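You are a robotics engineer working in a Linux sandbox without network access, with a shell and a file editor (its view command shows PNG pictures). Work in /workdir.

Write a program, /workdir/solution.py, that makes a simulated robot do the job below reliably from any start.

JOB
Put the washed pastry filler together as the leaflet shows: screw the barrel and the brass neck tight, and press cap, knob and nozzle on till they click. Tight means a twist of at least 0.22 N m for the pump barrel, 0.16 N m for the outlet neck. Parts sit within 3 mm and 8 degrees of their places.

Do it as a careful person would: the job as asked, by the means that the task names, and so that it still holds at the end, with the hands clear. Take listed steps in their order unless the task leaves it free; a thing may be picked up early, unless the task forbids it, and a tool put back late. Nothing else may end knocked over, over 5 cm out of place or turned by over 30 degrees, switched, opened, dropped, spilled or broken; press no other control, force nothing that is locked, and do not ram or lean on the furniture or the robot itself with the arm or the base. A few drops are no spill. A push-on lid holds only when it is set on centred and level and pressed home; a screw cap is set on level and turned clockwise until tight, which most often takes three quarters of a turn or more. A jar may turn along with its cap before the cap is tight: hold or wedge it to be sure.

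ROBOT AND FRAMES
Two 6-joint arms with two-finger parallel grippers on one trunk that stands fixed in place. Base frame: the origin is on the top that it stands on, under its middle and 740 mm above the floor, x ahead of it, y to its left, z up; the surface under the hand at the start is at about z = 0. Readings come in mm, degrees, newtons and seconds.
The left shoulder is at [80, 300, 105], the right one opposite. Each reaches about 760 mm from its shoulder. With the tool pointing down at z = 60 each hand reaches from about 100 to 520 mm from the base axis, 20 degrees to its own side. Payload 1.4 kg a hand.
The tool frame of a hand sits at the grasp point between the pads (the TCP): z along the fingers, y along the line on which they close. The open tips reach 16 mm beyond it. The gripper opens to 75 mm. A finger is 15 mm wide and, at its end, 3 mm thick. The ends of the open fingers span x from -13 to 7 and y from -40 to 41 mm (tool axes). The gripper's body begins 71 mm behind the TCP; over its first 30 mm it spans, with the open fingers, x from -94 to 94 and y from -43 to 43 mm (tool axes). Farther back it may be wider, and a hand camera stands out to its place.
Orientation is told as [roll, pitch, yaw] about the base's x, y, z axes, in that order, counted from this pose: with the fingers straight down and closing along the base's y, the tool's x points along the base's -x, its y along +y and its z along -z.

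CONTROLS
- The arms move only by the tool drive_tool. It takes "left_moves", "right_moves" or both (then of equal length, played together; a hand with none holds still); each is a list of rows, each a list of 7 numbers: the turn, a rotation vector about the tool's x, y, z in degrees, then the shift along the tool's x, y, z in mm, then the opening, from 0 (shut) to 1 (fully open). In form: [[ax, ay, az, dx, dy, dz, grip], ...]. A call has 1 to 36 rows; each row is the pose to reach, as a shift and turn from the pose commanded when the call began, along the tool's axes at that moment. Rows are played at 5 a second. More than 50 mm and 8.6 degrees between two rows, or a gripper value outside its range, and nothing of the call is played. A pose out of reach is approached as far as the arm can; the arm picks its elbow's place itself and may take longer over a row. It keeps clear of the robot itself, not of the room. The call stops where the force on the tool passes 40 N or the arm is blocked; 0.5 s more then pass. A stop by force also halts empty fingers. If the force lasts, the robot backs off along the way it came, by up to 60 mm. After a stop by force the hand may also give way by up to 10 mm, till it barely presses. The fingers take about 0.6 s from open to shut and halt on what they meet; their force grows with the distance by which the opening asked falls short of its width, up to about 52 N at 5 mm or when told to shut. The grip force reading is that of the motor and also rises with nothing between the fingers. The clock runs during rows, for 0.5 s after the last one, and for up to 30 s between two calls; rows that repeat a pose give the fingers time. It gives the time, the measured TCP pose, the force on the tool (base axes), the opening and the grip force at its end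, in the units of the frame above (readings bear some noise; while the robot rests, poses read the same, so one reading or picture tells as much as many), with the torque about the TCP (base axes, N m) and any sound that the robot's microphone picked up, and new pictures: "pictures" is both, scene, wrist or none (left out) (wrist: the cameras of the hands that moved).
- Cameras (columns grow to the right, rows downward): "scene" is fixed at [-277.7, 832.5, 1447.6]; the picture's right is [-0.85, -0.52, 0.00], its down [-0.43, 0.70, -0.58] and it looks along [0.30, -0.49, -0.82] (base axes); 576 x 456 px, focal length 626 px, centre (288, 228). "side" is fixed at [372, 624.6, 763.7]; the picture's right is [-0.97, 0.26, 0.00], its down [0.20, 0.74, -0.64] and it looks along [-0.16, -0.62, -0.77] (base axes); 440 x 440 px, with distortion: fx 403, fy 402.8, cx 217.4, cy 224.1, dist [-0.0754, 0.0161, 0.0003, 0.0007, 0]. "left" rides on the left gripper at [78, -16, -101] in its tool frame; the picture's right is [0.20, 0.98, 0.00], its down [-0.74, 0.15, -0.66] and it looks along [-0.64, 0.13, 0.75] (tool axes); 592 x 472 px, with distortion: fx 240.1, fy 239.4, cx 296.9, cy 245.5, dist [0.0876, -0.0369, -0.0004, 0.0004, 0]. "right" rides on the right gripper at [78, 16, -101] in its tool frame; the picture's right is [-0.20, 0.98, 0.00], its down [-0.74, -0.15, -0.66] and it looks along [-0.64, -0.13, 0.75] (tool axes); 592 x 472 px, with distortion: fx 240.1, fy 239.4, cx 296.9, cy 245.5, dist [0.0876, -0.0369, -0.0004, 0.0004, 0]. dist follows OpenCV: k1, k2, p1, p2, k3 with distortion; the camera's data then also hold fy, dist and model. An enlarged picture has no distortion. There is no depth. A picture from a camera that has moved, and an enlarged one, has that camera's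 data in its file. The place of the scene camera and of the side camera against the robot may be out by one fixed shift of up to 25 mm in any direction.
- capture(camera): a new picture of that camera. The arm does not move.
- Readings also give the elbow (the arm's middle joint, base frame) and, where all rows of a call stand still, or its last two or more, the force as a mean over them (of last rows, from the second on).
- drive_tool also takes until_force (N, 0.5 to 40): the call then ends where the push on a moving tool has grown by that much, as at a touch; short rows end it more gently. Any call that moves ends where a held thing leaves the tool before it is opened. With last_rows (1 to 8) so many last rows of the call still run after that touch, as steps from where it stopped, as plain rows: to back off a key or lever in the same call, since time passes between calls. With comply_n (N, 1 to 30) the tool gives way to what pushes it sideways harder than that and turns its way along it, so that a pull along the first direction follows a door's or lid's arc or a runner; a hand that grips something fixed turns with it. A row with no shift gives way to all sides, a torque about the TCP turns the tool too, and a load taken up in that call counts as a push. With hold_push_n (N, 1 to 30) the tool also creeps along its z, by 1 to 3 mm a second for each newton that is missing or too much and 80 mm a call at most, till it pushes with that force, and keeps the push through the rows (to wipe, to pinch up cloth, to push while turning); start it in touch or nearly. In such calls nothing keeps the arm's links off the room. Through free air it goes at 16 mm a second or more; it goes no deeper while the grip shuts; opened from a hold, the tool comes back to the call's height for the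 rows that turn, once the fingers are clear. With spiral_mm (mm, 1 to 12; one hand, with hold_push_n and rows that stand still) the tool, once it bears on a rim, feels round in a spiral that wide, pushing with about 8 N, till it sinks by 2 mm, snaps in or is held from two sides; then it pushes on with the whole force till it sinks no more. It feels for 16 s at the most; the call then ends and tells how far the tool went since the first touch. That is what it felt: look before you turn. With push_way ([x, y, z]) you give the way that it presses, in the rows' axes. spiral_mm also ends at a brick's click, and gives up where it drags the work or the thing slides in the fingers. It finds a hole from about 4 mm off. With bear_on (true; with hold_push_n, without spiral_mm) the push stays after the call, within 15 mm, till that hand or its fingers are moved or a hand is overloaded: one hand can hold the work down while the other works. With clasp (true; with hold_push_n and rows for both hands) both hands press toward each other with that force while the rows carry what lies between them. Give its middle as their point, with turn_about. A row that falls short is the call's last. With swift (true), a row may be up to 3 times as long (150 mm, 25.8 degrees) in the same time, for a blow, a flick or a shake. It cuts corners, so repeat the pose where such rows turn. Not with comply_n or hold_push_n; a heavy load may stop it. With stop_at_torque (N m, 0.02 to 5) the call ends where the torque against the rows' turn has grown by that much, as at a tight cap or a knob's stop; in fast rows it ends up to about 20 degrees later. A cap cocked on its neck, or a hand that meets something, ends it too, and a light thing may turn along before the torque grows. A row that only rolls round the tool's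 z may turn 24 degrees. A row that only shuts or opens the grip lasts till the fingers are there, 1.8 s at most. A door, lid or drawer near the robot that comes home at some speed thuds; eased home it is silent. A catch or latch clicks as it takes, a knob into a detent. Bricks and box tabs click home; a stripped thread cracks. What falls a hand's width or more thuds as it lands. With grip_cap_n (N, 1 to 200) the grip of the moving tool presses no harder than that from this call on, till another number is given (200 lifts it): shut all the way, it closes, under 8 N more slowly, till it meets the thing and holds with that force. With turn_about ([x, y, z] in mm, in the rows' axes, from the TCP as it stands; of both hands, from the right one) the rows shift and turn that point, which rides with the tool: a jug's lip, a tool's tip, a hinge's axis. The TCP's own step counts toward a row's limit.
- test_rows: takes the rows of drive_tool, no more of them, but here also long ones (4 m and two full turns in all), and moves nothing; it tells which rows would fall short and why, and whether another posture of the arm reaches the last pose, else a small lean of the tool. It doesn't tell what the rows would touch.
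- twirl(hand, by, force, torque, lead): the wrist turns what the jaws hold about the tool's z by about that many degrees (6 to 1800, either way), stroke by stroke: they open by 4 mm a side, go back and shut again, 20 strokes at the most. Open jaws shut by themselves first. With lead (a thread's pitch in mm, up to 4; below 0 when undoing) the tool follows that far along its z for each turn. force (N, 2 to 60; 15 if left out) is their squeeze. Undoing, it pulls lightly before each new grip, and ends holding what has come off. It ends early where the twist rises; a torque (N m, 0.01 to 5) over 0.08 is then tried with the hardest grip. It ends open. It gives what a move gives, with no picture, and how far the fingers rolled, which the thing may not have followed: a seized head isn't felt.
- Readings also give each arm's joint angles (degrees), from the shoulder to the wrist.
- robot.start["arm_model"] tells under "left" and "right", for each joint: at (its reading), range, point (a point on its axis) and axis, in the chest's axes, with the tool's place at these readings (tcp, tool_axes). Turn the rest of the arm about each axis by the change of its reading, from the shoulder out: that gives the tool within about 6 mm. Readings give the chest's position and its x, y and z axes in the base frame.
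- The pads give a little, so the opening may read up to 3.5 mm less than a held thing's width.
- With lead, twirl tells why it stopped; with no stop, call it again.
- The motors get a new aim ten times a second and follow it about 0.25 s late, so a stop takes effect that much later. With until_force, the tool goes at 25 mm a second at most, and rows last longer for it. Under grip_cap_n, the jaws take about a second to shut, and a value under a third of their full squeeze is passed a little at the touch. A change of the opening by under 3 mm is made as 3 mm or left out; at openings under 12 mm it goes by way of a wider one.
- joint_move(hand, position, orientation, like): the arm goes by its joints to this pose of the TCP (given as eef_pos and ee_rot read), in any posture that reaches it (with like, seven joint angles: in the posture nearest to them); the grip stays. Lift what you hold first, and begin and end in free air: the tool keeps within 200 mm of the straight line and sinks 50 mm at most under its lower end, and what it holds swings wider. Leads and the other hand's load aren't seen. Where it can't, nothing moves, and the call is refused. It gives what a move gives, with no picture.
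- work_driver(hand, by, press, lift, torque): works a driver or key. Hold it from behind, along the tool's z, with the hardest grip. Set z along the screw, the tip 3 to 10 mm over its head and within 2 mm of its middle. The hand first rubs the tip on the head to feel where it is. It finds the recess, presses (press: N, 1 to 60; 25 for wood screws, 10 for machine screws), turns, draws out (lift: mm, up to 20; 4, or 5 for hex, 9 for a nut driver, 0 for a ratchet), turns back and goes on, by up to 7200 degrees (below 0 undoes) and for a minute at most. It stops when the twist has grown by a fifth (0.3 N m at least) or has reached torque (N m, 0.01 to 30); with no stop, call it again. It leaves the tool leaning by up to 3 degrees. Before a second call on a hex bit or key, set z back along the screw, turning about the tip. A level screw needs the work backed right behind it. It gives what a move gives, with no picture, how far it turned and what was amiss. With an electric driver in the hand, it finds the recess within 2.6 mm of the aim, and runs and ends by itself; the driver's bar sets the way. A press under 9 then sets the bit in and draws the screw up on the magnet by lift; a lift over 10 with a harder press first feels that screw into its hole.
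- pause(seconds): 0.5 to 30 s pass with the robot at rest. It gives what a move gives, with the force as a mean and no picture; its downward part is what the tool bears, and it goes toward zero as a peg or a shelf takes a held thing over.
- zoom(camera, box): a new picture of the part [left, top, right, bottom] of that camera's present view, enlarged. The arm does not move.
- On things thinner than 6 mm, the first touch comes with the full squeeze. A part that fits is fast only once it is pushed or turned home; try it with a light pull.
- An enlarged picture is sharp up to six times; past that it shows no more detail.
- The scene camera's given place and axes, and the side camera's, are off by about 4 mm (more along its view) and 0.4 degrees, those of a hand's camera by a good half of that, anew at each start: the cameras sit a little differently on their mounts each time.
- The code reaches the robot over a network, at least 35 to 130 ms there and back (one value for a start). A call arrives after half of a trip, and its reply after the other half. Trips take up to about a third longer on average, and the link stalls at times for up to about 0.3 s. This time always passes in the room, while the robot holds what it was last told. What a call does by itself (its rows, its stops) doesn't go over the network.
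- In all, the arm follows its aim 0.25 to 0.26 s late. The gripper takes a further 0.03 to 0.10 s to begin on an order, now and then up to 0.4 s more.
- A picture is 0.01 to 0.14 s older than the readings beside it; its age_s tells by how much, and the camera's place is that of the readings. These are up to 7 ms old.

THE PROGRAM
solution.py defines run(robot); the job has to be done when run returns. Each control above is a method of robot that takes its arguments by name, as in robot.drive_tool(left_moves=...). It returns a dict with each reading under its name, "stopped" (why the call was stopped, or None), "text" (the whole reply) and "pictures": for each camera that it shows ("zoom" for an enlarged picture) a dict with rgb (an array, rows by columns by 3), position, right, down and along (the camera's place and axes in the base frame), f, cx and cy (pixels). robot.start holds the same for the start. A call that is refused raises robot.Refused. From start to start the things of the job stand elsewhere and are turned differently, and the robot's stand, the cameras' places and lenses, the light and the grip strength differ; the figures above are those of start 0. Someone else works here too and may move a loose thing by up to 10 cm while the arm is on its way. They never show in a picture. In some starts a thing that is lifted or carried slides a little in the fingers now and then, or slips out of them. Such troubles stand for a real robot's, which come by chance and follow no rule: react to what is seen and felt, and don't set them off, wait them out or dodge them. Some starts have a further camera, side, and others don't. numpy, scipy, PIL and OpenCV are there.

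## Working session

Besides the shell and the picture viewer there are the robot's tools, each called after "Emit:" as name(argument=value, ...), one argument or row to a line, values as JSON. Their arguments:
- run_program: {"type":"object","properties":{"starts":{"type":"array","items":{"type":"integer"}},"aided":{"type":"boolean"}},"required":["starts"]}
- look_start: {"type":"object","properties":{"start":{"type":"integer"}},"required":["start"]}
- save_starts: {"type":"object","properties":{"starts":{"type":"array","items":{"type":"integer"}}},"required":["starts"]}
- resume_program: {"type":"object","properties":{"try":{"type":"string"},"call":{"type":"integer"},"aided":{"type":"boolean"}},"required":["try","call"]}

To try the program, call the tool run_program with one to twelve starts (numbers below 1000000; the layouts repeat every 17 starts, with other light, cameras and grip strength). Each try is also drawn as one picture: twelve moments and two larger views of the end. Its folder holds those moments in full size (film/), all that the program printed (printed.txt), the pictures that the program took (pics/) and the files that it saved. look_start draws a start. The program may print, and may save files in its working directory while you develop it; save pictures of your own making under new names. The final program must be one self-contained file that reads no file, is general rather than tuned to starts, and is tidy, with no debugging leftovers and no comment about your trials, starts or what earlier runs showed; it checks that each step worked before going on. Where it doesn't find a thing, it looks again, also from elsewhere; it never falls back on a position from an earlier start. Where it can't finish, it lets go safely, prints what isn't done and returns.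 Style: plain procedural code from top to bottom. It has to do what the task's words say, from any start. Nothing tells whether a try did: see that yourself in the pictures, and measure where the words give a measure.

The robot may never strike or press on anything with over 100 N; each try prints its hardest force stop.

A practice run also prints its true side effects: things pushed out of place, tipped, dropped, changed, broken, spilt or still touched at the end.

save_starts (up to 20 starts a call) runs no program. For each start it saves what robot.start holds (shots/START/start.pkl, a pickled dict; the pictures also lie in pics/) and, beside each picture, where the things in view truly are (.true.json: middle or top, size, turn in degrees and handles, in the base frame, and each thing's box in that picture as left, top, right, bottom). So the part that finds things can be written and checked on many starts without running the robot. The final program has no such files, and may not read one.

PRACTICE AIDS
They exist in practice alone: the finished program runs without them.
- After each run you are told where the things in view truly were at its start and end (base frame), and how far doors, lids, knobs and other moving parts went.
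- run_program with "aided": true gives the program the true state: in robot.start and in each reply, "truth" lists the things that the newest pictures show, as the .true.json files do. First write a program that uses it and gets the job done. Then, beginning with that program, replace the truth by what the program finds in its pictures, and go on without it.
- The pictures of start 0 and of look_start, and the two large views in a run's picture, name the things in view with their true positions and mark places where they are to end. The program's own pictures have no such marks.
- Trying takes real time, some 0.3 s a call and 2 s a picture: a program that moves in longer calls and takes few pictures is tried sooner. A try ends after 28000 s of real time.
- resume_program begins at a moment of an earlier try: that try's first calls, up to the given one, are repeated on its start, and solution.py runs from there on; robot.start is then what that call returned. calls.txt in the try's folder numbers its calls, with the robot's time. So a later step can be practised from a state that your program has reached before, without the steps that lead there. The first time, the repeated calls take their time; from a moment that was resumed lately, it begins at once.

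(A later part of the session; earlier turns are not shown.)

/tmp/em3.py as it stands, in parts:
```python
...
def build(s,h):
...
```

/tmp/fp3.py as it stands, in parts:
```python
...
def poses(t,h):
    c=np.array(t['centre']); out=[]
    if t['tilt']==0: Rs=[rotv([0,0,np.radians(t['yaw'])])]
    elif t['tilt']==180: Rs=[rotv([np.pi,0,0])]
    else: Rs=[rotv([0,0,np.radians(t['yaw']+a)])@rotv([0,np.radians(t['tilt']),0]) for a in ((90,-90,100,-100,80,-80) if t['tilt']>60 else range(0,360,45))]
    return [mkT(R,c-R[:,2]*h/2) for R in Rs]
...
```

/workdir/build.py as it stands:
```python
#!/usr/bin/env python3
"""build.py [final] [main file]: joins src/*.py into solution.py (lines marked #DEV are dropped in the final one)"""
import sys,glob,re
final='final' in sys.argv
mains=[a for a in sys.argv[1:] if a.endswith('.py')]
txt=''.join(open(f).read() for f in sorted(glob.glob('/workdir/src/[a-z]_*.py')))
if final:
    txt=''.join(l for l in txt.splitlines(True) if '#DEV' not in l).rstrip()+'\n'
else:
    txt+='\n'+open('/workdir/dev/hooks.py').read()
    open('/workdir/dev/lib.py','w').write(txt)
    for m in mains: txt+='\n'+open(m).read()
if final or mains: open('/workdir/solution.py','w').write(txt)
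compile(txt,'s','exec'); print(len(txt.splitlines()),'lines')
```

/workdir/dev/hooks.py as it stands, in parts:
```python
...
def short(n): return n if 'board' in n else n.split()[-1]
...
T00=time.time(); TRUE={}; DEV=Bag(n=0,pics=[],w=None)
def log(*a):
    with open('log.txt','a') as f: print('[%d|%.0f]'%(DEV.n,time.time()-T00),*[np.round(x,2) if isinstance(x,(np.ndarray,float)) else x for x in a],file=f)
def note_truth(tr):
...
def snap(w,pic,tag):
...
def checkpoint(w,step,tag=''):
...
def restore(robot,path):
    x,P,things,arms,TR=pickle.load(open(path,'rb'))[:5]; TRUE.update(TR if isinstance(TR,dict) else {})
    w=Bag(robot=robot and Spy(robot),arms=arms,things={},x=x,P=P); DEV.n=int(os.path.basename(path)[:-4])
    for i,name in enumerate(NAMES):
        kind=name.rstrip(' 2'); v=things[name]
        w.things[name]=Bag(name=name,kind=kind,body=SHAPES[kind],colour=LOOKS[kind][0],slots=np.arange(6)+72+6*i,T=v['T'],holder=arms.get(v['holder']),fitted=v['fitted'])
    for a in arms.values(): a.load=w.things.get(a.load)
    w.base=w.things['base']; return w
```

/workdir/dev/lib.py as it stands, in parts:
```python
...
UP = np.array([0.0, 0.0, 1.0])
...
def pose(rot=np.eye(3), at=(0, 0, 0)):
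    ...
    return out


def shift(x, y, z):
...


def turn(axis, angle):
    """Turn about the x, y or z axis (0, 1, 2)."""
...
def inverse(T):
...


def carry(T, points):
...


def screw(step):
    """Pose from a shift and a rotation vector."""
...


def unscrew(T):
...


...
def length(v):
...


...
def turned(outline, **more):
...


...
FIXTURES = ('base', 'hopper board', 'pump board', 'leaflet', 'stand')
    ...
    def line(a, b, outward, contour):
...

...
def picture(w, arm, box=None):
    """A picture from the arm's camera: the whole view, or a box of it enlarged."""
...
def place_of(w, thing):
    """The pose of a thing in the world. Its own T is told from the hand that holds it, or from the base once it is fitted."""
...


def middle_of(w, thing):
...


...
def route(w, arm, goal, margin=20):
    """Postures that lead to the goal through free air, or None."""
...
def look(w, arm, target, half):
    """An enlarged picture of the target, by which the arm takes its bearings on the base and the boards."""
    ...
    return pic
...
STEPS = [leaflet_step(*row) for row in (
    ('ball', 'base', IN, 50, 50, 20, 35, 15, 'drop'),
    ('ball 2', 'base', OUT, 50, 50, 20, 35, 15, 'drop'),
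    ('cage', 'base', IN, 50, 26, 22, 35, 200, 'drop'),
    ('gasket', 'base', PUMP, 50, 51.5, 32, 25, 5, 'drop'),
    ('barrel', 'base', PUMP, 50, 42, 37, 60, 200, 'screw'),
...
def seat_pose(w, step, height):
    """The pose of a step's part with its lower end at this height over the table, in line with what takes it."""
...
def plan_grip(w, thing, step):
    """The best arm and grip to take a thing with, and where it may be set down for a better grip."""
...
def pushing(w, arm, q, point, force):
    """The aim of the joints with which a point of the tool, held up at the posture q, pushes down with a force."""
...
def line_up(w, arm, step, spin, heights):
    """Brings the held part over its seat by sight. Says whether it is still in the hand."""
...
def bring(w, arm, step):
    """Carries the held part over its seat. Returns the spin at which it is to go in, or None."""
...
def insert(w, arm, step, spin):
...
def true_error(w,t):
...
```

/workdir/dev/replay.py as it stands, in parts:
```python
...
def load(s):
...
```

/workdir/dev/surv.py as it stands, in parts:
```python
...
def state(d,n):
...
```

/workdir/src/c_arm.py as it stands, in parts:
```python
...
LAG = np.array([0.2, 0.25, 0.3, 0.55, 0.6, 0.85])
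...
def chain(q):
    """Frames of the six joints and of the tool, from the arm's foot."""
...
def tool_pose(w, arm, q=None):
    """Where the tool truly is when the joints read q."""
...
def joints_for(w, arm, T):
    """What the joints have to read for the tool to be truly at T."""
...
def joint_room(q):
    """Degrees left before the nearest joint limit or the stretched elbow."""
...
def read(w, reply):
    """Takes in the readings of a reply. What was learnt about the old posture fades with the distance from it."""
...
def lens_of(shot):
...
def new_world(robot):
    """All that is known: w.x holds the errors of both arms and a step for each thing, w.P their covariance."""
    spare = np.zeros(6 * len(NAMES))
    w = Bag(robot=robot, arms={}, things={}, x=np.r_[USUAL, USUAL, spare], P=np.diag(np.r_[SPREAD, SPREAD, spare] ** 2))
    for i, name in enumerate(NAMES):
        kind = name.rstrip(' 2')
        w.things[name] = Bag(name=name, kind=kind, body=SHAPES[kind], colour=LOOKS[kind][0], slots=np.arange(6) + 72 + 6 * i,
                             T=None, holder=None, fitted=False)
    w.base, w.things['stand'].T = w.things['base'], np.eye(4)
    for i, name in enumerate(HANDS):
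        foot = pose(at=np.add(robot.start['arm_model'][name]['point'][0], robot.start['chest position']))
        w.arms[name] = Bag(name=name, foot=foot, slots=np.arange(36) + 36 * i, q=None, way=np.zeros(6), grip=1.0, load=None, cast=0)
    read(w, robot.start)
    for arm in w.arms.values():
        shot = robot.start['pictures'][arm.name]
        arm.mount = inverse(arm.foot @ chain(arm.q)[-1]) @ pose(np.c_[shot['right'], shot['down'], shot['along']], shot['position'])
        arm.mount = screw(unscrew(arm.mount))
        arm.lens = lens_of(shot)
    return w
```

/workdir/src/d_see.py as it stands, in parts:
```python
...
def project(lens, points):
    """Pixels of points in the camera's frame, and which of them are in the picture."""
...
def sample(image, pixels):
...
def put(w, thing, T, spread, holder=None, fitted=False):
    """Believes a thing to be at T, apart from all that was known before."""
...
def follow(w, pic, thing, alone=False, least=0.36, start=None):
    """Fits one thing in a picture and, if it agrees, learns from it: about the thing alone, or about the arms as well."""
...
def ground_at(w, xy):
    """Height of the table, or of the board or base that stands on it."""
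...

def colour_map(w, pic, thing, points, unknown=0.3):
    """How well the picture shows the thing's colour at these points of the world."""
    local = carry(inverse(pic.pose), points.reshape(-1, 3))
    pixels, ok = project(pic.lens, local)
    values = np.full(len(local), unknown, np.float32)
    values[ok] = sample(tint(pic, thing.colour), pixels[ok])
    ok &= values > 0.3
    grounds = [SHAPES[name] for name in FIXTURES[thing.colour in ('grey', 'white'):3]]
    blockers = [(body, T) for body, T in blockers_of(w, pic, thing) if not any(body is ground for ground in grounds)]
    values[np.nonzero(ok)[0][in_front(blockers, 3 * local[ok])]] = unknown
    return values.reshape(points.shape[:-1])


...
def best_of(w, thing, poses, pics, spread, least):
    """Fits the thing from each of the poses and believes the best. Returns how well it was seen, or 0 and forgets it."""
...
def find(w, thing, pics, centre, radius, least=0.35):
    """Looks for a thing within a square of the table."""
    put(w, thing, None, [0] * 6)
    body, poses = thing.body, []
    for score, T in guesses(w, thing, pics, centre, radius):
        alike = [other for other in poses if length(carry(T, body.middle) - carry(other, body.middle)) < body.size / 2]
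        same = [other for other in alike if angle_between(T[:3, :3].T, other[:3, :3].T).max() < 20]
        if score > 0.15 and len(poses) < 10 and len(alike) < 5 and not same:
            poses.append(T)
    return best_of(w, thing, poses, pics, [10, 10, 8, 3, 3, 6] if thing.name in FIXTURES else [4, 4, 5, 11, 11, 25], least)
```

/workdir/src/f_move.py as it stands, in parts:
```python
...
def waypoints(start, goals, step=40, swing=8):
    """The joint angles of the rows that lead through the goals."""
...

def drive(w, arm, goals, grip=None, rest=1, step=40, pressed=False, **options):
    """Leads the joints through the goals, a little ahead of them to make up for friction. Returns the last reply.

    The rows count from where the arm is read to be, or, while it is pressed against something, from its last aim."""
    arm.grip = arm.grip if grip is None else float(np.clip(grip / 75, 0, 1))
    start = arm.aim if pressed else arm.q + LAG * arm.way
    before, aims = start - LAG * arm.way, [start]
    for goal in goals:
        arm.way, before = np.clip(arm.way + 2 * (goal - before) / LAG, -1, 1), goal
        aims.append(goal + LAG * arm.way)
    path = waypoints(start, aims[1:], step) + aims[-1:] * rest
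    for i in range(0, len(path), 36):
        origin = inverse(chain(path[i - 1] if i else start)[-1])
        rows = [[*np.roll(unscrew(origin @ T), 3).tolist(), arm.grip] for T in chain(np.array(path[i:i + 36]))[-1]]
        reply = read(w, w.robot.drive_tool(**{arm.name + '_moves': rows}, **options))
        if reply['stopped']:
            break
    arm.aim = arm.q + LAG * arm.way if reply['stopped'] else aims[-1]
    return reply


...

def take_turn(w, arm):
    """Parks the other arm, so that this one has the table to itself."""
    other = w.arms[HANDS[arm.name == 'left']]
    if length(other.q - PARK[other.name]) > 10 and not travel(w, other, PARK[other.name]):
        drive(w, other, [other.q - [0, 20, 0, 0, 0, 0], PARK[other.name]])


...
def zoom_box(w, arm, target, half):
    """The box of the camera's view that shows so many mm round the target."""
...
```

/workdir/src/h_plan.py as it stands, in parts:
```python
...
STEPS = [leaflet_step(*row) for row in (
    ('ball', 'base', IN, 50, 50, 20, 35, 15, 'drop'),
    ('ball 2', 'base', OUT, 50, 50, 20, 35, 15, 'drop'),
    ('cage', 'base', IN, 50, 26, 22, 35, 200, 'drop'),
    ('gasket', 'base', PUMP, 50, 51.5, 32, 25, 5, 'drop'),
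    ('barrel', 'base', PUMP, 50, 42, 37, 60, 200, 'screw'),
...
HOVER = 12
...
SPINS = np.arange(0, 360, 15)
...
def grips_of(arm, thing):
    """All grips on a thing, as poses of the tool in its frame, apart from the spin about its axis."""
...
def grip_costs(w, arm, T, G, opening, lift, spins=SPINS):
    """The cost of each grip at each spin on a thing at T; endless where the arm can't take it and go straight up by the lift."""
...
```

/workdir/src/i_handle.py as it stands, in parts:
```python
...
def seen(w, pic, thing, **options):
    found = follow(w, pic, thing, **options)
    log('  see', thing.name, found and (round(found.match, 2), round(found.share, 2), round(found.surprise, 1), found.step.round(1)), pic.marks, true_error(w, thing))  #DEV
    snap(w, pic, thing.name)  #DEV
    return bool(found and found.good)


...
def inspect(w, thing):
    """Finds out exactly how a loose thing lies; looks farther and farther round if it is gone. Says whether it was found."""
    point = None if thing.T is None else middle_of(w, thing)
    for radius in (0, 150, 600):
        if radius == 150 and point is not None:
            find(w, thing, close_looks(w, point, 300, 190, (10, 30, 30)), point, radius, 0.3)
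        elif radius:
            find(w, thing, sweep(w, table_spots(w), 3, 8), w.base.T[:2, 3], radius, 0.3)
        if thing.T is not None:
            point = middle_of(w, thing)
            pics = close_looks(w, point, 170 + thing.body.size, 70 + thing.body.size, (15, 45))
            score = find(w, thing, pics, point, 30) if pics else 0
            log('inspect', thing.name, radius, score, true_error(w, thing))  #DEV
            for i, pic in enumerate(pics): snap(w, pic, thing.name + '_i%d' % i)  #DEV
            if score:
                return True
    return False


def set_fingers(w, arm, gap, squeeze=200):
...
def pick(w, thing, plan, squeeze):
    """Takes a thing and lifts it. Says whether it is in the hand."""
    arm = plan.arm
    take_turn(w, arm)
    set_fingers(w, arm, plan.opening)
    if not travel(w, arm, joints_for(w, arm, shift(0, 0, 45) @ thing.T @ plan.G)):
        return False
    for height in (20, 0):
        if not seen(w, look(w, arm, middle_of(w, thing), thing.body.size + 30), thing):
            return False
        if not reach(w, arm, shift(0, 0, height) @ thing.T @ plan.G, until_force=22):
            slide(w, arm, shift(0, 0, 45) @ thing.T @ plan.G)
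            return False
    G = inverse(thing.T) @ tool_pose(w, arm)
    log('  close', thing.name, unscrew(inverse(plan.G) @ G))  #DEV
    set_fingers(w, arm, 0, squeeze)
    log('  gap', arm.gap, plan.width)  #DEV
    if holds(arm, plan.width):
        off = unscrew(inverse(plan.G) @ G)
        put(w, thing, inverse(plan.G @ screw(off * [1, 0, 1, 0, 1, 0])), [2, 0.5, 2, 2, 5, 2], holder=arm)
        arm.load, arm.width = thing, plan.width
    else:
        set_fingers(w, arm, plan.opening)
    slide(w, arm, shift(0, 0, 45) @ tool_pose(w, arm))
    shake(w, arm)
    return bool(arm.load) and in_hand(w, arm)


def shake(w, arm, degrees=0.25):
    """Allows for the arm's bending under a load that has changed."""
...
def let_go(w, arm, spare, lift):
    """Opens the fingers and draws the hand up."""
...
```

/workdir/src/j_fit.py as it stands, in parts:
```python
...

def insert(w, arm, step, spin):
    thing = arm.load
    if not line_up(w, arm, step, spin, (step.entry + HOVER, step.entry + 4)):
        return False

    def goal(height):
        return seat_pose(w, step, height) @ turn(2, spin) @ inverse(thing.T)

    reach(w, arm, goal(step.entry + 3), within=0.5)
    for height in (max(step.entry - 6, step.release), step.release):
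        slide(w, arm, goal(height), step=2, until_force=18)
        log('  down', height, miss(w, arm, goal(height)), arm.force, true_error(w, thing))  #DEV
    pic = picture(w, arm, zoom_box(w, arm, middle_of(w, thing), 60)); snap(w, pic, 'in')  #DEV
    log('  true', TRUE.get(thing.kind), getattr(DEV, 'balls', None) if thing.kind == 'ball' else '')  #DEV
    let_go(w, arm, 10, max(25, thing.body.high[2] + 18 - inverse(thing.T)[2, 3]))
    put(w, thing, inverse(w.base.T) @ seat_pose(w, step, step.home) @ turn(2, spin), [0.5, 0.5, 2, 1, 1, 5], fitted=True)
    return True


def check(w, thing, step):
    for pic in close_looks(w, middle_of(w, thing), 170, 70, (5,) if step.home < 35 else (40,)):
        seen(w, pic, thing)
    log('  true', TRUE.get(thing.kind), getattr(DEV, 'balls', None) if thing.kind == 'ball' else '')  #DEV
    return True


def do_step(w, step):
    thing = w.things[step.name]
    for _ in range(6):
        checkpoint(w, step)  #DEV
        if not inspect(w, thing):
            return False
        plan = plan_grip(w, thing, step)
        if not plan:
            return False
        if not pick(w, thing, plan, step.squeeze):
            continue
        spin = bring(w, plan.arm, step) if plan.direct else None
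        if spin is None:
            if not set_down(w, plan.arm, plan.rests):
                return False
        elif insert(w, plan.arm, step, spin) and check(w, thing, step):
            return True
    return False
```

```bash
cd /workdir; export OMP_NUM_THREADS=1 OPENBLAS_NUM_THREADS=1; python3 - <<'E'
p='/workdir/src/f_move.py'; s=open(p).read()
a=s.index('def drive('); b=s.index('def take_turn(')
s=s[:a]+'''def drive(w, arm, goals, grip=None, rest=1, step=40, **options):
    """Leads the joints through the goals. Their aim runs a little ahead, to make up for friction. Returns the last reply."""
    arm.grip = arm.grip if grip is None else float(np.clip(grip / 75, 0, 1))
    before, aims = arm.aim - arm.lead, [arm.aim]
    for goal in goals:
        arm.way = np.clip(arm.way + 2 * (goal - before) / LAG, -1, 1)
        arm.lead = np.clip(arm.lead + 0.3 * (goal - before), np.minimum(arm.lead, -0.55 * LAG), np.maximum(arm.lead, 0.55 * LAG))
        aims.append(goal + arm.lead)
        before = goal
    path = waypoints(arm.aim, aims[1:], step) + aims[-1:] * rest
    for i in range(0, len(path), 36):
        rows = [[*np.roll(unscrew(inverse(chain(arm.aim)[-1]) @ T), 3).tolist(), arm.grip] for T in chain(np.array(path[i:i + 36]))[-1]]
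        reply = read(w, w.robot.drive_tool(**{arm.name + '_moves': rows}, **options))
        arm.aim = arm.q + arm.lead if reply['stopped'] else path[i:i + 36][-1]
        if reply['stopped']:
            break
    return reply


def settle(arm, gain=0.65):
    """In free air, learns how far the joints trail their aim."""
    lag = arm.aim - arm.q
    excess = lag - np.clip(lag, -1.3 * LAG, 1.3 * LAG)
    arm.aim, arm.lead = arm.aim - excess, arm.lead + gain * (lag - excess - arm.lead)


def aim_pose(w, arm):
    """Where the tool would be if nothing held it up."""
    return tool_pose(w, arm, arm.aim - arm.lead)


def slide(w, arm, T, step=10, **options):
    """Moves the tool in a straight line to T, as far as the arm reaches."""
    here = aim_pose(w, arm)
    move = unscrew(inverse(here) @ T)
    count = int(max(length(move[:3]) / step, length(move[3:]) / 5)) + 1
    q = joints_for(w, arm, np.array([here @ screw(move * (i + 1) / count) for i in range(count)]))
    return drive(w, arm, list(takewhile(lambda goal: joint_room(goal) > -1.5, q)), **options)


def miss(w, arm, T):
    """How far the tool is from T, along the world's axes."""
    return tool_pose(w, arm)[:3, 3] - T[:3, 3]


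def reach(w, arm, T, within=0.9, tries=4, **options):
    """Slides the tool to T through free air and makes good what it falls short. Says whether it got there."""
    for _ in range(tries):
        if slide(w, arm, T, **options)['stopped'] or length(miss(w, arm, T)) > 7:
            return False
        settle(arm)
        log('   reach', miss(w, arm, T))  #DEV
        if length(miss(w, arm, T) * [1, 1, 0.6]) < within:
            break
    return length(miss(w, arm, T)) < 2 + within


def travel(w, arm, goal, **options):
    """Takes the arm to a posture through free air. Says whether it got there."""
    way = route(w, arm, goal) if joint_room(goal) > -1.5 else None
    if way is None:
        log('no route', arm.q, goal)  #DEV
        return False
    stopped = drive(w, arm, way, **options)['stopped']
    settle(arm, 1)
    return not stopped and length(arm.q - goal) < 8


'''+s[b:]
open(p,'w').write(s)
p='/workdir/src/c_arm.py'; s=open(p).read()
s=s.replace("        arm.lens = lens_of(shot)\n","        arm.lens, arm.aim, arm.lead = lens_of(shot), arm.q, np.zeros(6)\n")
open(p,'w').write(s)
p='/workdir/dev/hooks.py'; s=open(p).read()
s=s.replace("""*[np.round(x,2) if isinstance(x,(np.ndarray,float)) else x for x in a],file=f)""","*map(fmt,a),file=f)")
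s=s.replace("def log(*a):","""def fmt(x):
    if isinstance(x,(float,np.floating)): return '%.2f'%x
    if isinstance(x,np.ndarray): return '['+' '.join('%.1f'%v if np.abs(x).max()>.95 else '%.2f'%v for v in x.ravel())+']'
    if isinstance(x,(tuple,list)): return '('+' '.join(map(fmt,x))+')'
    if isinstance(x,dict) and 'centre' in x: return '%s yaw %d tilt %d'%(np.array(x['centre']).astype(int),x['yaw'],x['tilt'])
    return str(x)
def log(*a):""")
s=s.replace("    for a in arms.values(): a.load=w.things.get(a.load)\n    w.base","    for a in arms.values(): a.load=w.things.get(a.load); a.lead=getattr(a,'lead',a.aim-a.q)\n    w.base")
open(p,'w').write(s)
p='/workdir/src/i_handle.py'; s=open(p).read()
s=s.replace("""    for height in (20, 0):
        if not seen(w, look(w, arm, middle_of(w, thing), thing.body.size + 30), thing):
            return False
        if not reach(w, arm, shift(0, 0, height) @ thing.T @ plan.G, until_force=22):
            slide(w, arm, shift(0, 0, 45) @ thing.T @ plan.G)
            return False
""","""    for heights in ((45, 20), (0,)):
        there = seen(w, look(w, arm, middle_of(w, thing), thing.body.size + 30), thing)
        if not (there and all(reach(w, arm, shift(0, 0, height) @ thing.T @ plan.G, 0.9 + height / 30, until_force=22) for height in heights)):
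            slide(w, arm, shift(0, 0, 45) @ thing.T @ plan.G)
            return False
""")
s=s.replace("(round(found.match, 2), round(found.share, 2), round(found.surprise, 1), found.step.round(1)), pic.marks,","(found.match, found.share, found.surprise, found.step), len(pic.marks),")
open(p,'w').write(s)
E
cat > exp/e8.py <<'E'
def run(robot):
    w=restore(robot,'/workdir/runs/014_start3/cp/0135.pkl'); step=STEPS[2]; thing=w.things['cage']
    inspect(w,thing); plan=plan_grip(w,thing,step); arm=plan.arm
    if not pick(w,thing,plan,200): return
    spin=bring(w,arm,step); line_up(w,arm,step,spin,(62,54)); checkpoint(w,step,'spin %d'%spin)
    def goal(h,x=0,y=0): return shift(x,y,0)@seat_pose(w,step,h)@turn(2,spin)@inverse(thing.T)
    for x,y in ((0,0),(1.5,0),(0,-1.5),(-2,1.5),(0,3)):
        reach(w,arm,goal(53,x,y),0.6); reach(w,arm,goal(51.5,x,y),0.6)
        down=(-chain(arm.aim)[-1][2,:3]).tolist(); t=DEV.last['time_s']
        r=drive(w,arm,[],rest=5,hold_push_n=5,spiral_mm=4,push_way=down)
        log('spiral',x,y,r['time_s']-t,miss(w,arm,goal(50)),arm.force,[l for l in r['text'].splitlines() if not l.startswith(('left','right','chest','time'))])
        pic=picture(w,arm,zoom_box(w,arm,middle_of(w,thing),60)); snap(w,pic,'in'); log('true',TRUE['cage'],TRUE['base'])
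        arm.aim=pushing(w,arm,arm.q+arm.lead,[0,0,0],arm.force[2]*.5)
        slide(w,arm,shift(0,0,64-place_of(w,thing)[2,3])@tool_pose(w,arm)); settle(arm,1); shake(w,arm)
        line_up(w,arm,step,spin,(62,54))
E
python3 build.py exp/e8.py
```

```text
1530 lines
```

Emit:
resume_program(
  try="014_start3",
  call=135,
  aided=true,
)

```text
start 3: the program ran to its end; ended at 388 s after 98 calls; force stops 0; side effects: filler cage is still touched; picture: runs/016_start3/film.png
truly, at the start (base frame, mm): valve ball middle [265.0, 204.0, 27.0], turned -91.0 degrees; valve ball middle [266.0, 254.0, 27.0], turned -91.0 degrees; valve cage middle [313.0, 277.0, 35.0], turned 78.0 degrees; hopper middle [412.0, 204.0, 56.0], turned -117.0 degrees; hopper cover middle [411.0, 354.0, 27.0], turned 151.0 degrees; gasket middle [325.0, 213.0, 23.0], turned -91.0 degrees; piston middle [457.0, -182.0, 70.0], turned 178.0 degrees; drip collar middle [250.0, -373.0, 15.0], turned -76.0 degrees; pump barrel middle [387.0, -151.0, 32.0], turned 109.0 degrees; barrel cap middle [213.0, -281.0, 17.0], turned 16.0 degrees; plunger knob middle [411.0, -329.0, 25.0], turned -33.0 degrees; outlet neck middle [213.0, -123.0, 16.0], turned -20.0 degrees; nozzle middle [440.0, -235.0, 23.0], turned -104.0 degrees; hopper board middle [351.0, 273.0, 12.0], turned -91.0 degrees; pump board middle [340.0, -255.0, 11.0], turned -90.0 degrees; pastry filler base middle [345.0, 15.0, 25.0], turned -90.0 degrees
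truly, at the end (base frame, mm): valve ball middle [345.0, 93.0, 27.0], turned -121.0 degrees; valve cage middle [345.0, 94.0, 76.0], turned -31.0 degrees; hopper middle [412.0, 204.0, 56.0], turned -117.0 degrees; hopper cover middle [411.0, 354.0, 27.0], turned 151.0 degrees; gasket middle [325.0, 213.0, 23.0], turned -91.0 degrees; piston middle [457.0, -182.0, 70.0], turned 178.0 degrees; drip collar middle [250.0, -373.0, 15.0], turned -76.0 degrees; pump barrel middle [387.0, -151.0, 32.0], turned 109.0 degrees; barrel cap middle [213.0, -281.0, 17.0], turned 16.0 degrees; plunger knob middle [411.0, -329.0, 25.0], turned -33.0 degrees; outlet neck middle [213.0, -123.0, 16.0], turned -20.0 degrees; nozzle middle [440.0, -235.0, 23.0], turned -104.0 degrees; pastry filler base middle [345.0, 15.0, 25.0], turned -90.0 degrees; hopper board middle [351.0, 273.0, 12.0], turned -91.0 degrees; filler leaflet middle [601.0, 23.0, 133.0], turned -89.0 degrees; pump board middle [340.0, -255.0, 11.0], turned -90.0 degrees
```

```bash
cd /workdir/runs/016_start3; grep -v reach log.txt | cut -c1-420 ; grep reach log.txt | awk '{$2="";print}' | sed 's/|[0-9]*\]//; s/  */ /g' | paste - - - - - - | head -12
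```

```text
[140|318] inspect cage 0 0.71 [-0.7  1.4 -0.1] tilt 1/0
[140|319] plan cage left lean 0 G [-1.0 0.0 45.0] first 10.34 last 4.59 onward 4.59 0
[143|327]   see cage (0.70 0.90 0.18 [-0.3 0.5 0.2 0.8 -0.7 1.1]) 1 [-0.2  1.   0.1] tilt 1/0
[147|334]   see cage (0.68 0.91 1.01 [0.41 0.11 0.09 0.17 -0.14 0.18]) 1 [-0.3  1.   0.2] tilt 1/0
[151|340]   close cage [-0.56 -0.03 -0.23 0.19 -0.23 -0.41]
[152|343]   gap 3.10 4
[154|349]   see cage (0.79 0.65 0.18 [-0.6 0.4 0.3 0.4 1.2 -0.2]) 1 [-1.1  0.6  0.5] tilt 0/0
[158|364]   see cage (0.67 0.65 0.36 [-0.18 -0.04 0.02 -0.16 0.72 0.26]) 2 [-0.5  0.5  0.3] tilt 1/1
[158|364]   over seat [-0.55 -0.72 -0.78 -0.09 0.90 -0.05]
[163|375]   see cage (0.64 0.64 0.04 [0.01 0.04 0.03 0.09 0.08 0.09]) 2 [0.1 0.2 0. ] tilt 0/0
[163|375]   over seat [-0.7 -0.5 -1.1 -0.1 0.2 0.0]
[163|375] == CP 163 cage spin 60
[167|433] spiral 0 0 20.40 [0.2 -0.6 -29.2] [0.0 -0.5 6.0] (the left tool went since the first touch: [0.8, -0.2, -0.1])
[168|436] true [345  93  44] yaw -31 tilt 0 [345  15  25] yaw -90 tilt 0
[171|444]   see cage (0.69 0.64 0.07 [-0.05 -0.05 -0.02 -0.15 0.17 0.17]) 2 [0.3 0.7 0.1] tilt 0/0
[171|444]   over seat [-0.76 0.43 -0.01 0.09 0.34 0.08]
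[174|450]   see cage (0.65 0.64 0.04 [0.05 -0.05 -0.02 -0.12 -0.04 0.12]) 2 [-0.   0.6 -0.1] tilt 0/1
[174|450]   over seat [0.56 0.32 0.78 0.04 -0.22 0.38]
[180|513] spiral 1.50 0 20.40 [-0.1 -0.3 -29.3] [0.5 -0.7 5.9] (the left tool went since the first touch: [-0.4, -0.7, 0.1])
[181|515] true [344  93  44] yaw -31 tilt 1 [345  15  25] yaw -90 tilt 0
[186|528]   see cage (0.67 0.64 0.02 [-0.09 -0.00 0.01 -0.04 0.16 0.10]) 2 [-0.3  0.9  0. ] tilt 0/1
[186|528]   over seat [-0.7 -1.3 0.9 -0.4 0.2 0.3]
[191|537]   see cage (0.67 0.64 0.14 [0.11 -0.08 -0.03 -0.23 -0.19 0.06]) 2 [-0.1  0.7  0.7] tilt 0/1
[191|537]   over seat [1.0 1.9 0.5 0.3 -0.3 0.3]
[198|572] STOP drive_tool stopped in row 5 (left hand): it sank and bears again, or is held from two sides; the commanded pose is now the measured one
[198|572] spiral 0 -1.50 9.10 [0.2 0.6 -28.8] [0.5 -0.5 5.0] (the left tool went since the first touch: [0.8, 2.6, -28.8] stopped in row 5 (left hand): it sank and bears again, or is held from two sides; the commanded pose is now the measured one)
[199|573] true [345  94  44] yaw -30 tilt 1 [345  15  25] yaw -90 tilt 0
[202|581]   see cage (0.69 0.64 0.03 [-0.08 0.05 0.01 0.07 0.11 0.10]) 2 [0.5 0.1 0.6] tilt 0/0
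[202|581]   over seat [-0.13 0.37 0.48 -0.24 0.08 0.39]
[204|586]   see cage (0.65 0.64 0.03 [0.07 -0.03 0.00 -0.11 -0.11 0.02]) 2 [0.3 0.4 0.7] tilt 0/0
[204|586]   over seat [-0.92 0.29 -0.44 -0.04 0.14 0.25]
[207|633] spiral -2 1.50 17.40 [-1.8 -0.0 -1.2] [0.1 0.5 6.7] (the left tool went since the first touch: [1.3, -0.4, -0.2])
[208|634] true [343  95  73] yaw -31 tilt 2 [345  15  25] yaw -90 tilt 0
[211|641]   see cage (0.68 0.64 0.04 [-0.12 0.06 0.01 0.11 0.17 0.05]) 2 [ 0.6  0.7 -0.1] tilt 0/0
[211|641]   over seat [0.6 -1.6 -0.2 -0.0 0.1 -0.3]
[215|649]   see cage (0.64 0.64 0.01 [0.03 -0.01 0.02 -0.04 -0.09 0.01]) 2 [0.4 0.1 0.2] tilt 0/1
[215|649]   over seat [0.4 -0.3 1.0 -0.1 -0.2 0.2]
[221|700] spiral 0 3 17.40 [-0.4 2.7 -0.7] [0.0 0.3 6.9] (the left tool went since the first touch: [1.2, 0.0, -0.2])
[222|702] true [345  99  73] yaw -31 tilt 3 [345  15  25] yaw -90 tilt 0
[228|714]   see cage (0.69 0.64 0.03 [-0.05 0.04 0.01 0.07 0.13 0.10]) 3 [ 0.2  0.7 -0.1] tilt 0/1
[228|714]   over seat [1.3 -0.7 0.8 -0.2 -0.3 0.3]
[233|724]   see cage (0.65 0.64 0.09 [0.09 -0.06 -0.02 -0.18 -0.13 -0.05]) 2 [-0.3  0.7  0. ] tilt 0/1
[233|724]   over seat [0.5 0.7 -1.1 0.3 -0.1 0.0]
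[144 [-1.3 -2.9 0.6]	[145 [-0.6 -1.7 -0.0]	[146 [0.31 -0.17 -0.05]	[148 [-0.6 0.0 -1.3]	[149 [1.4 -0.4 -0.7]	[150 [0.95 0.58 -0.20]
[151 [0.14 0.54 0.24]	[156 [0.88 0.19 0.49]	[157 [0.13 0.45 -0.42]	[159 [-2.1 1.0 -1.6]	[160 [-1.0 -0.5 -0.9]	[161 [-0.75 -0.19 -0.77]
[162 [-0.55 -0.22 -0.64]	[164 [1.4 -0.6 1.4]	[165 [-0.09 0.12 -0.61]	[166 [-0.03 0.42 0.41]	[170 [-0.27 0.54 0.17]	[172 [-0.5 1.2 -0.5]
[173 [0.01 0.12 0.45]	[175 [0.5 -0.2 1.8]	[176 [1.8 -1.3 -0.7]	[177 [-0.0 -0.4 -2.0]	[178 [-0.1 -0.3 -2.0]	[179 [0.06 -0.18 -0.41]
[183 [0.4 0.0 2.1]	[184 [-1.1 -0.7 1.6]	[185 [-0.5 0.0 1.1]	[187 [-1.0 -0.9 -1.7]	[188 [0.3 -1.2 -1.2]	[189 [1.2 -0.2 -0.9]
[190 [1.3 0.8 0.3]	[192 [0.4 1.8 0.5]	[193 [0.41 0.23 -0.07]	[194 [-0.41 -0.92 0.04]	[195 [-1.1 -0.5 -1.1]	[196 [-0.83 -0.34 -0.75]
[197 [-0.5 -0.3 -1.1]	[201 [-0.33 0.20 0.91]	[203 [-0.44 0.33 -0.47]	[205 [-0.15 -0.12 -0.49]	[206 [-0.57 0.16 -0.07]	[210 [0.37 -0.67 -0.17]
[212 [-1.7 1.3 -1.4]	[213 [-0.7 -0.3 -1.1]	[214 [0.16 -0.46 0.92]	[216 [0.12 -0.07 0.71]	[217 [-0.26 -0.64 0.39]	[218 [1.4 -0.6 1.7]
[219 [0.19 -0.74 0.58]	[220 [-0.10 0.45 -0.04]	[224 [-3.0 1.3 -0.4]	[225 [-0.79 0.87 -0.08]	[226 [0.9 -1.0 1.5]	[227 [0.2 -1.4 0.7]
[229 [-0.74 -0.75 -0.24]	[230 [-0.6 -0.4 -2.3]	[231 [0.4 -0.7 -1.3]	[232 [1.0 0.0 -0.9]		
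```

```bash
cd /workdir; export OMP_NUM_THREADS=1 OPENBLAS_NUM_THREADS=1; cat > exp/e8.py <<'E'
def run(robot):
    w=restore(robot,'/workdir/runs/016_start3/cp/0163.pkl'); step=STEPS[2]; thing=w.things['cage']; arm=thing.holder; spin=60
    rng=np.random.default_rng(0)
    def goal(h,x=0,y=0,tilt=np.eye(4)): return shift(x,y,0)@seat_pose(w,step,h)@turn(2,spin)@tilt@inverse(thing.T)
    def path(Ts,**k): return drive(w,arm,list(joints_for(w,arm,np.array(Ts))),**k)
    for k in range(16):
        a=rng.uniform(0,6.28); x,y=1.7*np.cos(a),1.7*np.sin(a); mode=('spiral','tilt')[k%2]; t=time.time()
        if mode=='spiral':
            reach(w,arm,goal(52,x,y),0.6); m0=miss(w,arm,goal(52))
            n=np.arange(26); r=np.r_[1+3.5*n[:24]/23,2,0]
            path([goal(49.5,x,y),goal(47.5,x,y)]+[goal(47.5,x+r[i]*np.cos(i*1.05),y+r[i]*np.sin(i*1.05)) for i in n]+[goal(45.5,x,y),goal(43,x,y)])
        else:
            def g(h,off,t): return goal(h,x,y,shift(-off,0,0)@shift(12,0,0)@turn(1,t)@shift(-12,0,0))
            reach(w,arm,g(52,2.5,9),0.8); m0=miss(w,arm,g(52,2.5,9))+[x,y,0]
            path([g(49.5,2.5,9),g(47,2.5,9),g(46,1,9),g(45.5,-1,9),g(45.5,-3,9),g(45.5,-3,6),g(45.5,-3,3),g(45.5,-2.5,0),g(45,-2,-1.5),g(44,-1,0),g(43,0,0)])
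        log(mode,m0,'->',miss(w,arm,goal(43)),arm.force,time.time()-t)
        slide(w,arm,goal(54)); settle(arm)
        line_up(w,arm,step,spin,(54,))
E
python3 build.py exp/e8.py; python3 - <<'E'
import sys; sys.path.insert(0,'/workdir/dev')
from lib import *
print(carry(shift(12,0,0)@turn(1,9)@shift(-12,0,0),[[12,0,0],[-12,0,0]]))
E
```

```text
1533 lines
[[ 12.     0.     0.  ]
 [-11.7    0.     3.75]]
```

Emit:
resume_program(
  try="016_start3",
  call=163,
  aided=true,
)

```text
start 3: the program ran to its end; ended at 428 s after 126 calls; force stops 0; side effects: filler cage is still touched; picture: runs/017_start3/film.png
truly, at the start (base frame, mm): valve ball middle [265.0, 204.0, 27.0], turned -91.0 degrees; valve ball middle [266.0, 254.0, 27.0], turned -91.0 degrees; valve cage middle [313.0, 277.0, 35.0], turned 78.0 degrees; hopper middle [412.0, 204.0, 56.0], turned -117.0 degrees; hopper cover middle [411.0, 354.0, 27.0], turned 151.0 degrees; gasket middle [325.0, 213.0, 23.0], turned -91.0 degrees; piston middle [457.0, -182.0, 70.0], turned 178.0 degrees; drip collar middle [250.0, -373.0, 15.0], turned -76.0 degrees; pump barrel middle [387.0, -151.0, 32.0], turned 109.0 degrees; barrel cap middle [213.0, -281.0, 17.0], turned 16.0 degrees; plunger knob middle [411.0, -329.0, 25.0], turned -33.0 degrees; outlet neck middle [213.0, -123.0, 16.0], turned -20.0 degrees; nozzle middle [440.0, -235.0, 23.0], turned -104.0 degrees; hopper board middle [351.0, 273.0, 12.0], turned -91.0 degrees; pump board middle [340.0, -255.0, 11.0], turned -90.0 degrees; pastry filler base middle [345.0, 15.0, 25.0], turned -90.0 degrees
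truly, at the end (base frame, mm): valve ball middle [345.0, 93.0, 27.0], turned -121.0 degrees; valve cage middle [344.0, 93.0, 77.0], turned -31.0 degrees; hopper middle [412.0, 204.0, 56.0], turned -117.0 degrees; hopper cover middle [411.0, 354.0, 27.0], turned 151.0 degrees; gasket middle [325.0, 213.0, 23.0], turned -91.0 degrees; piston middle [457.0, -182.0, 70.0], turned 178.0 degrees; drip collar middle [250.0, -373.0, 15.0], turned -76.0 degrees; pump barrel middle [387.0, -151.0, 32.0], turned 109.0 degrees; barrel cap middle [213.0, -281.0, 17.0], turned 16.0 degrees; plunger knob middle [411.0, -329.0, 25.0], turned -33.0 degrees; outlet neck middle [213.0, -123.0, 16.0], turned -20.0 degrees; nozzle middle [440.0, -235.0, 23.0], turned -104.0 degrees; pastry filler base middle [345.0, 15.0, 25.0], turned -90.0 degrees; hopper board middle [351.0, 273.0, 12.0], turned -91.0 degrees; filler leaflet middle [601.0, 23.0, 133.0], turned -89.0 degrees; pump board middle [340.0, -255.0, 11.0], turned -90.0 degrees
```

```bash
cd /workdir/runs/017_start3; grep -E 'spiral|tilt \[|STOP' log.txt | cut -c1-200
```

```text
[166|80] spiral [-0.8 -1.2 -0.2] -> [-0.46 0.46 0.22] [3.9 -2.8 0.1] 17.27
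[176|106] tilt [-0.7 2.1 0.1] -> [-0.1 1.4 -0.4] [2.3 -1.7 0.5] 13.42
[184|137] spiral [2.4 -0.5 -1.4] -> [2.3 1.5 -0.1] [2.9 -3.9 1.5] 26.28
[189|155] tilt [2.1 0.4 0.8] -> [1.3 -0.6 1.5] [-0.60 0.20 0.30] 10.21
[200|190] spiral [1.0 -2.1 -0.4] -> [0.8 -1.0 -0.4] [2.9 -2.4 1.1] 21.89
[206|207] tilt [1.2 -0.5 0.4] -> [0.14 -0.94 -0.94] [1.7 -0.7 1.4] 11.16
[213|234] spiral [-1.6 -0.8 0.8] -> [0.34 0.82 0.14] [4.1 -1.7 0.8] 19.64
[221|257] tilt [-0.7 -1.5 -0.6] -> [-2.9 -0.5 5.8] [2.8 -0.1 15.5] 14.01
[232|293] spiral [-1.3 -0.6 0.6] -> [-0.4 0.0 1.0] [5.3 -3.0 1.2] 24.03
[238|312] tilt [2.3 -0.6 -0.5] -> [0.7 -1.1 0.4] [1.0 -1.6 1.4] 10.31
[245|338] spiral [1.0 -1.2 0.4] -> [1.1 -0.0 -0.4] [3.8 -2.7 0.9] 20.03
[252|359] tilt [1.4 -0.1 -0.8] -> [1.5 -0.3 0.0] [-0.1 -0.9 2.3] 14.78
[259|383] spiral [0.8 -1.5 0.7] -> [1.0 1.0 0.3] [3.5 -3.5 1.3] 17.89
[267|403] tilt [1.3 1.0 -0.1] -> [0.81 0.39 0.09] [0.8 -0.6 1.9] 11.99
[275|431] spiral [0.9 -3.1 -1.2] -> [0.3 -0.9 5.6] [3.6 -1.6 15.0] 23.03
[284|456] tilt [-0.6 2.6 -2.3] -> [0.3 0.6 1.6] [0.9 -1.3 2.9] 16.96
```

```bash
cd /workdir; export OMP_NUM_THREADS=1 OPENBLAS_NUM_THREADS=1; python3 - <<'E'
p='/workdir/src/d_see.py'; s=open(p).read()
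s=s.replace('''def colour_map(''','''def propped(w, body, T):
    """The pose of a shape that leans on the edge of what it partly covers at T, in a list; an empty one if it covers no edge."""
    middle = carry(T, body.middle)
    feet = carry(T, body.skin[::3]) - middle
    ground = np.array([ground_at(w, middle + foot) for foot in feet])
    a, b, level = np.linalg.lstsq(np.c_[feet[:, :2], np.ones(len(feet))], ground, rcond=None)[0]
    lean = pose(at=middle + (level - ground_at(w, middle)) * UP) @ screw([0, 0, 2, *np.degrees(np.arctan([1.3 * b, -1.3 * a])), 0])
    return [lean @ pose(at=-middle) @ T] * bool(np.ptp(ground))


def upside_down(body, T):
    return T @ pose(at=body.middle) @ turn(1, 180) @ pose(at=-body.middle)


def colour_map(''')
s=s.replace('''            poses.append(T)
    return best_of(w, thing, poses, pics, [10, 10, 8, 3, 3, 6] if thing.name in FIXTURES else [4, 4, 5, 11, 11, 25], least)
''','''            poses.append(T)
    if thing.name in FIXTURES:
        return best_of(w, thing, poses, pics, [10, 10, 8, 3, 3, 6], least)
    poses += [leaning for T in poses[:3] for leaning in propped(w, body, T) if thing.kind != 'ball']
    return best_of(w, thing, poses, pics, [4, 4, 5, 11, 11, 25], least)


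def ribs(w, pics, thing):
    """How much more ribbed the upper half of the barrel looks than its lower half."""
    total = 0
    for pic in pics:
        T = inverse(pic.pose) @ thing.T
        eye = inverse(T)[:3, 3]
        a, z = np.meshgrid(np.arctan2(eye[1], eye[0]) + np.radians(np.arange(-50, 51, 2)), np.r_[20:33:2, 43:56:2])
        pixels, ok = project(pic.lens, carry(T, np.stack([20 * np.cos(a), 20 * np.sin(a), z], -1).reshape(-1, 3)))
        light = sample(pic.lab, pixels)[:, 0].reshape(a.shape)
        rough = np.median(np.abs(2 * light[:, 3:-3] - light[:, :-6] - light[:, 6:]), 1)
        total += ok.all() * np.log((np.median(rough[7:]) + 0.5) / (np.median(rough[:7]) + 0.5))
    return total
''')
open(p,'w').write(s)
p='/workdir/src/i_handle.py'; s=open(p).read()
s=s.replace('''            score = find(w, thing, pics, point, 30) if pics else 0
''','''            known = [thing.T]
            if pics and find(w, thing, pics, point, 30):
                known = [thing.T] + [upside_down(thing.body, thing.T)] * (thing.kind in ('knob', 'cap', 'collar', 'neck')) + known
            score = best_of(w, thing, known, pics, [3, 3, 3, 7, 7, 15], 0.35)
            if score and thing.kind == 'barrel': log('ribs', ribs(w, pics, thing))  #DEV
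            if score and thing.kind == 'barrel' and ribs(w, pics, thing) < 0:
                thing.T = upside_down(thing.body, thing.T)
                put(w, thing, thing.T, [1.2, 1.2, 1.2, 3, 3, 6])
''')
open(p,'w').write(s)
p='/workdir/src/h_plan.py'; s=open(p).read()
s=s.replace("IN, 50, 50, 20, 35","IN, 50, 50, 19, 35").replace("OUT, 50, 50, 20, 35","OUT, 50, 50, 19, 35").replace("IN, 50, 26, 22, 35","IN, 50, 26, 21, 35").replace("50, 51.5, 32, 25","50, 51, 34, 25")
open(p,'w').write(s)
p='/workdir/src/j_fit.py'; s=open(p).read()
a=s.index('def insert('); b=s.index('def check(')
s=s[:a]+'''def guide(w, arm, poses, **options):
    """Leads the held part through these poses, as far as the arm reaches. Returns how far it ends above the last one."""
    tools = np.array(poses) @ inverse(arm.load.T)
    drive(w, arm, list(takewhile(lambda goal: joint_room(goal) > -1.5, joints_for(w, arm, tools))), **options)
    return place_of(w, arm.load)[2, 3] - poses[-1][2, 3]


def feel_in(w, arm, seat, depth):
    """Lowers the held part by depth past the rim at seat, circling on the rim if it catches. Says whether it went in."""
    down = [shift(0, 0, -z) @ seat for z in np.linspace(0, depth, 5)]
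    short = guide(w, arm, down)
    log('  probe', short, arm.force)  #DEV
    if short > 2.4:
        radii = np.r_[0, np.linspace(1, 4, 20), 2, 0]
        short = guide(w, arm, [shift(r * np.cos(1.05 * i), r * np.sin(1.05 * i), -2.3) @ seat for i, r in enumerate(radii)] + down[2:])
        log('  spiral', short, arm.force)  #DEV
    return short < 2.4


def sounds(reply):
    return [line for line in reply['text'].splitlines() if not line.startswith(('left', 'right', 'chest', 'time'))]


def peek(w, arm, thing, tag):  #DEV
    pic = picture(w, arm, zoom_box(w, arm, middle_of(w, thing), 70)); snap(w, pic, tag)  #DEV
    log('  true', tag, TRUE.get(thing.kind), TRUE['base'])  #DEV


def insert(w, arm, step, spin):
    thing = arm.load

    def seat(height):
        return seat_pose(w, step, height) @ turn(2, spin)

    heights = (step.entry + HOVER, step.entry + 4)
    for _ in range(5):
        if not line_up(w, arm, step, spin, heights):
            return False
        checkpoint(w, step, 'held %d' % spin)  #DEV
        reach(w, arm, seat(step.entry + 2) @ inverse(thing.T), within=0.7)
        if step.release >= step.entry or feel_in(w, arm, seat(step.entry), 7):
            break
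        heights = heights[1:]
    else:
        return False
    short = guide(w, arm, [seat(z) for z in np.r_[np.arange(step.entry - 10, step.release, -4), step.release]], until_force=16)
    log('  down', short, arm.force, sounds(DEV.last)); peek(w, arm, thing, 'in')  #DEV
    if step.finish == 'press':
        q, point = joints_for(w, arm, seat(step.release) @ inverse(thing.T)), carry(thing.T, thing.body.middle)
        for force in (5, 10, 15, 20, 25, 30):
            reply = drive(w, arm, [pushing(w, arm, q, point, force)], rest=2)
            log('  press', force, arm.force, place_of(w, thing)[2, 3], sounds(reply)); peek(w, arm, thing, 'press')  #DEV
        drive(w, arm, [q], rest=2)
    let_go(w, arm, 10, max(25, thing.body.high[2] + 18 - inverse(thing.T)[2, 3]))
    put(w, thing, inverse(w.base.T) @ seat(step.home), [0.5, 0.5, 2, 1, 1, 5], fitted=True)
    return True


def plan_stroke(w, thing):
    """The arm, the grip and the spins with which a seated part is best turned."""
    T, kept, best = place_of(w, thing), thing.T, (np.inf, None)
    thing.T = None
    for arm in w.arms.values():
        grips = grips_of(arm, thing)
        ok = grips.final & (np.abs(grips.lean) < 40)
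        G, opening = grips.G[ok], grips.width[ok] + 12
        turning = grip_costs(w, arm, T, G, opening, 0)
        costs = grip_costs(w, arm, T, G, opening, 30) + (grips.cost + 0.2 * np.abs(grips.lean))[ok, None]
        for count in range(2, 8):
            worst = np.max([np.roll(turning, k, -1) for k in range(count + 1)], 0) + costs + 70 / count
            g, s = np.unravel_index(worst.argmin(), worst.shape)
            best = min(best, (worst[g, s], Bag(arm=arm, G=G[g], width=grips.width[ok][g], spins=SPINS[s] - np.arange(0, 15 * count + 1, 7.5), lean=grips.lean[ok][g])),
                       key=lambda pair: pair[0])
    thing.T = kept
    return best[1]


def tighten(w, thing, step):
    plan = plan_stroke(w, thing)
    arm = plan.arm
    log('stroke', arm.name, plan.lean, plan.spins[0], plan.spins[-1], plan.G[:3, 3])  #DEV

    def tool(spin, height=0):
        return shift(0, 0, height) @ place_of(w, thing) @ turn(2, spin) @ plan.G

    take_turn(w, arm)
    set_fingers(w, arm, plan.width + 12)
    travel(w, arm, joints_for(w, arm, tool(plan.spins[0], 30)))
    seen(w, look(w, arm, middle_of(w, thing), 70), thing)
    reach(w, arm, tool(plan.spins[0], 30), 2)
    checkpoint(w, step, 'screw')  #DEV
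    for _ in range(8):
        reach(w, arm, tool(plan.spins[0]), 1.2, until_force=22)
        set_fingers(w, arm, 0)
        for part in np.array_split(plan.spins[1:], 3):
            reply = drive(w, arm, list(joints_for(w, arm, tool(part, -2))), stop_at_torque=0.35)
            log('  turn', part[-1], arm.force, np.array(reply[arm.name + '_ft_torque']), arm.aim - arm.q, sounds(reply)); peek(w, arm, thing, 'turn')  #DEV
            if reply['stopped']:
                break
        set_fingers(w, arm, plan.width + 12)
        if reply['stopped']:
            break
        drive(w, arm, list(joints_for(w, arm, tool(plan.spins[part.size * 0::-1][::-1] if 0 else plan.spins[::-1]))))
    slide(w, arm, shift(0, 0, 30) @ tool_pose(w, arm))
    return True


'''+s[b:]
s=s.replace("plan.spins[part.size * 0::-1][::-1] if 0 else plan.spins[::-1]","plan.spins[::-1]")
s=s.replace('''        elif insert(w, plan.arm, step, spin) and check(w, thing, step):
            return True
''','''        elif insert(w, plan.arm, step, spin) and check(w, thing, step):
            return step.finish != 'screw' or tighten(w, thing, step) and check(w, thing, step)
        elif plan.arm.load:
            return False
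''')
s=s.replace("""    log('  true', TRUE.get(thing.kind), getattr(DEV, 'balls', None) if thing.kind == 'ball' else '')  #DEV
    return True


def do_step""","""    log('  true', TRUE.get(thing.kind))  #DEV
    return True


def do_step""")
open(p,'w').write(s)
E
cat > exp/r.py <<'E'
def run(robot):
    w=restore(robot,'/workdir/runs/%s/cp/%04d.pkl'%(RUN,CALL))
    for step in STEPS[FIRST:LAST]:
        if not do_step(w,step): print('failed',step.name); break
    checkpoint(w,step,'end')
E
cat > dev/res.sh <<'E'
#!/bin/bash
# res.sh RUN CALL FIRST LAST [main]
cd /workdir; (echo "RUN,CALL,FIRST,LAST='$1',$2,$3,$4"; cat ${5:-exp/r.py}) > /tmp/main.py; python3 build.py /tmp/main.py
E
chmod +x dev/res.sh; dev/res.sh 014_start3 135 2 6
cat > /tmp/t21.py <<'E'
import sys; sys.path.insert(0,'/workdir/dev')
from surv import *
for ns in ((207,209),(220,222),(229,231)):
    fs=[n for n in range(ns[0]-2,ns[1]+2) if os.path.exists('/workdir/runs/014_start3/st/%03d.pkl'%n)][-2:]
    pics=[]
    for n in fs:
        w,pic=state('014_start3',n); pics.append(pic)
        for t in [t for t in w.things.values() if t.name in FIXTURES[:3]]: follow(w,pic,t)
    t=w.things['barrel']; t0=time.time(); s=find(w,t,pics,middle_of(w,t),30); print(fs,s,true_error(w,t),ribs(w,pics,t),time.time()-t0)
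E
python3 /tmp/t21.py
```

```text
1649 lines
[208, 210] 0.5286403444974676 [ 0.   0.3 -0.1] tilt 90/90 2.1319854 1.2893521785736084
[221, 223] 0.536537263869796 [ 0.8  1.8 -1.6] tilt 74/74 3.5638442 1.962639570236206
[230, 232] 0.4727098233852645 [-1.1 -1.2  2.5] tilt 96/74 -2.9917207 1.9915180206298828
```

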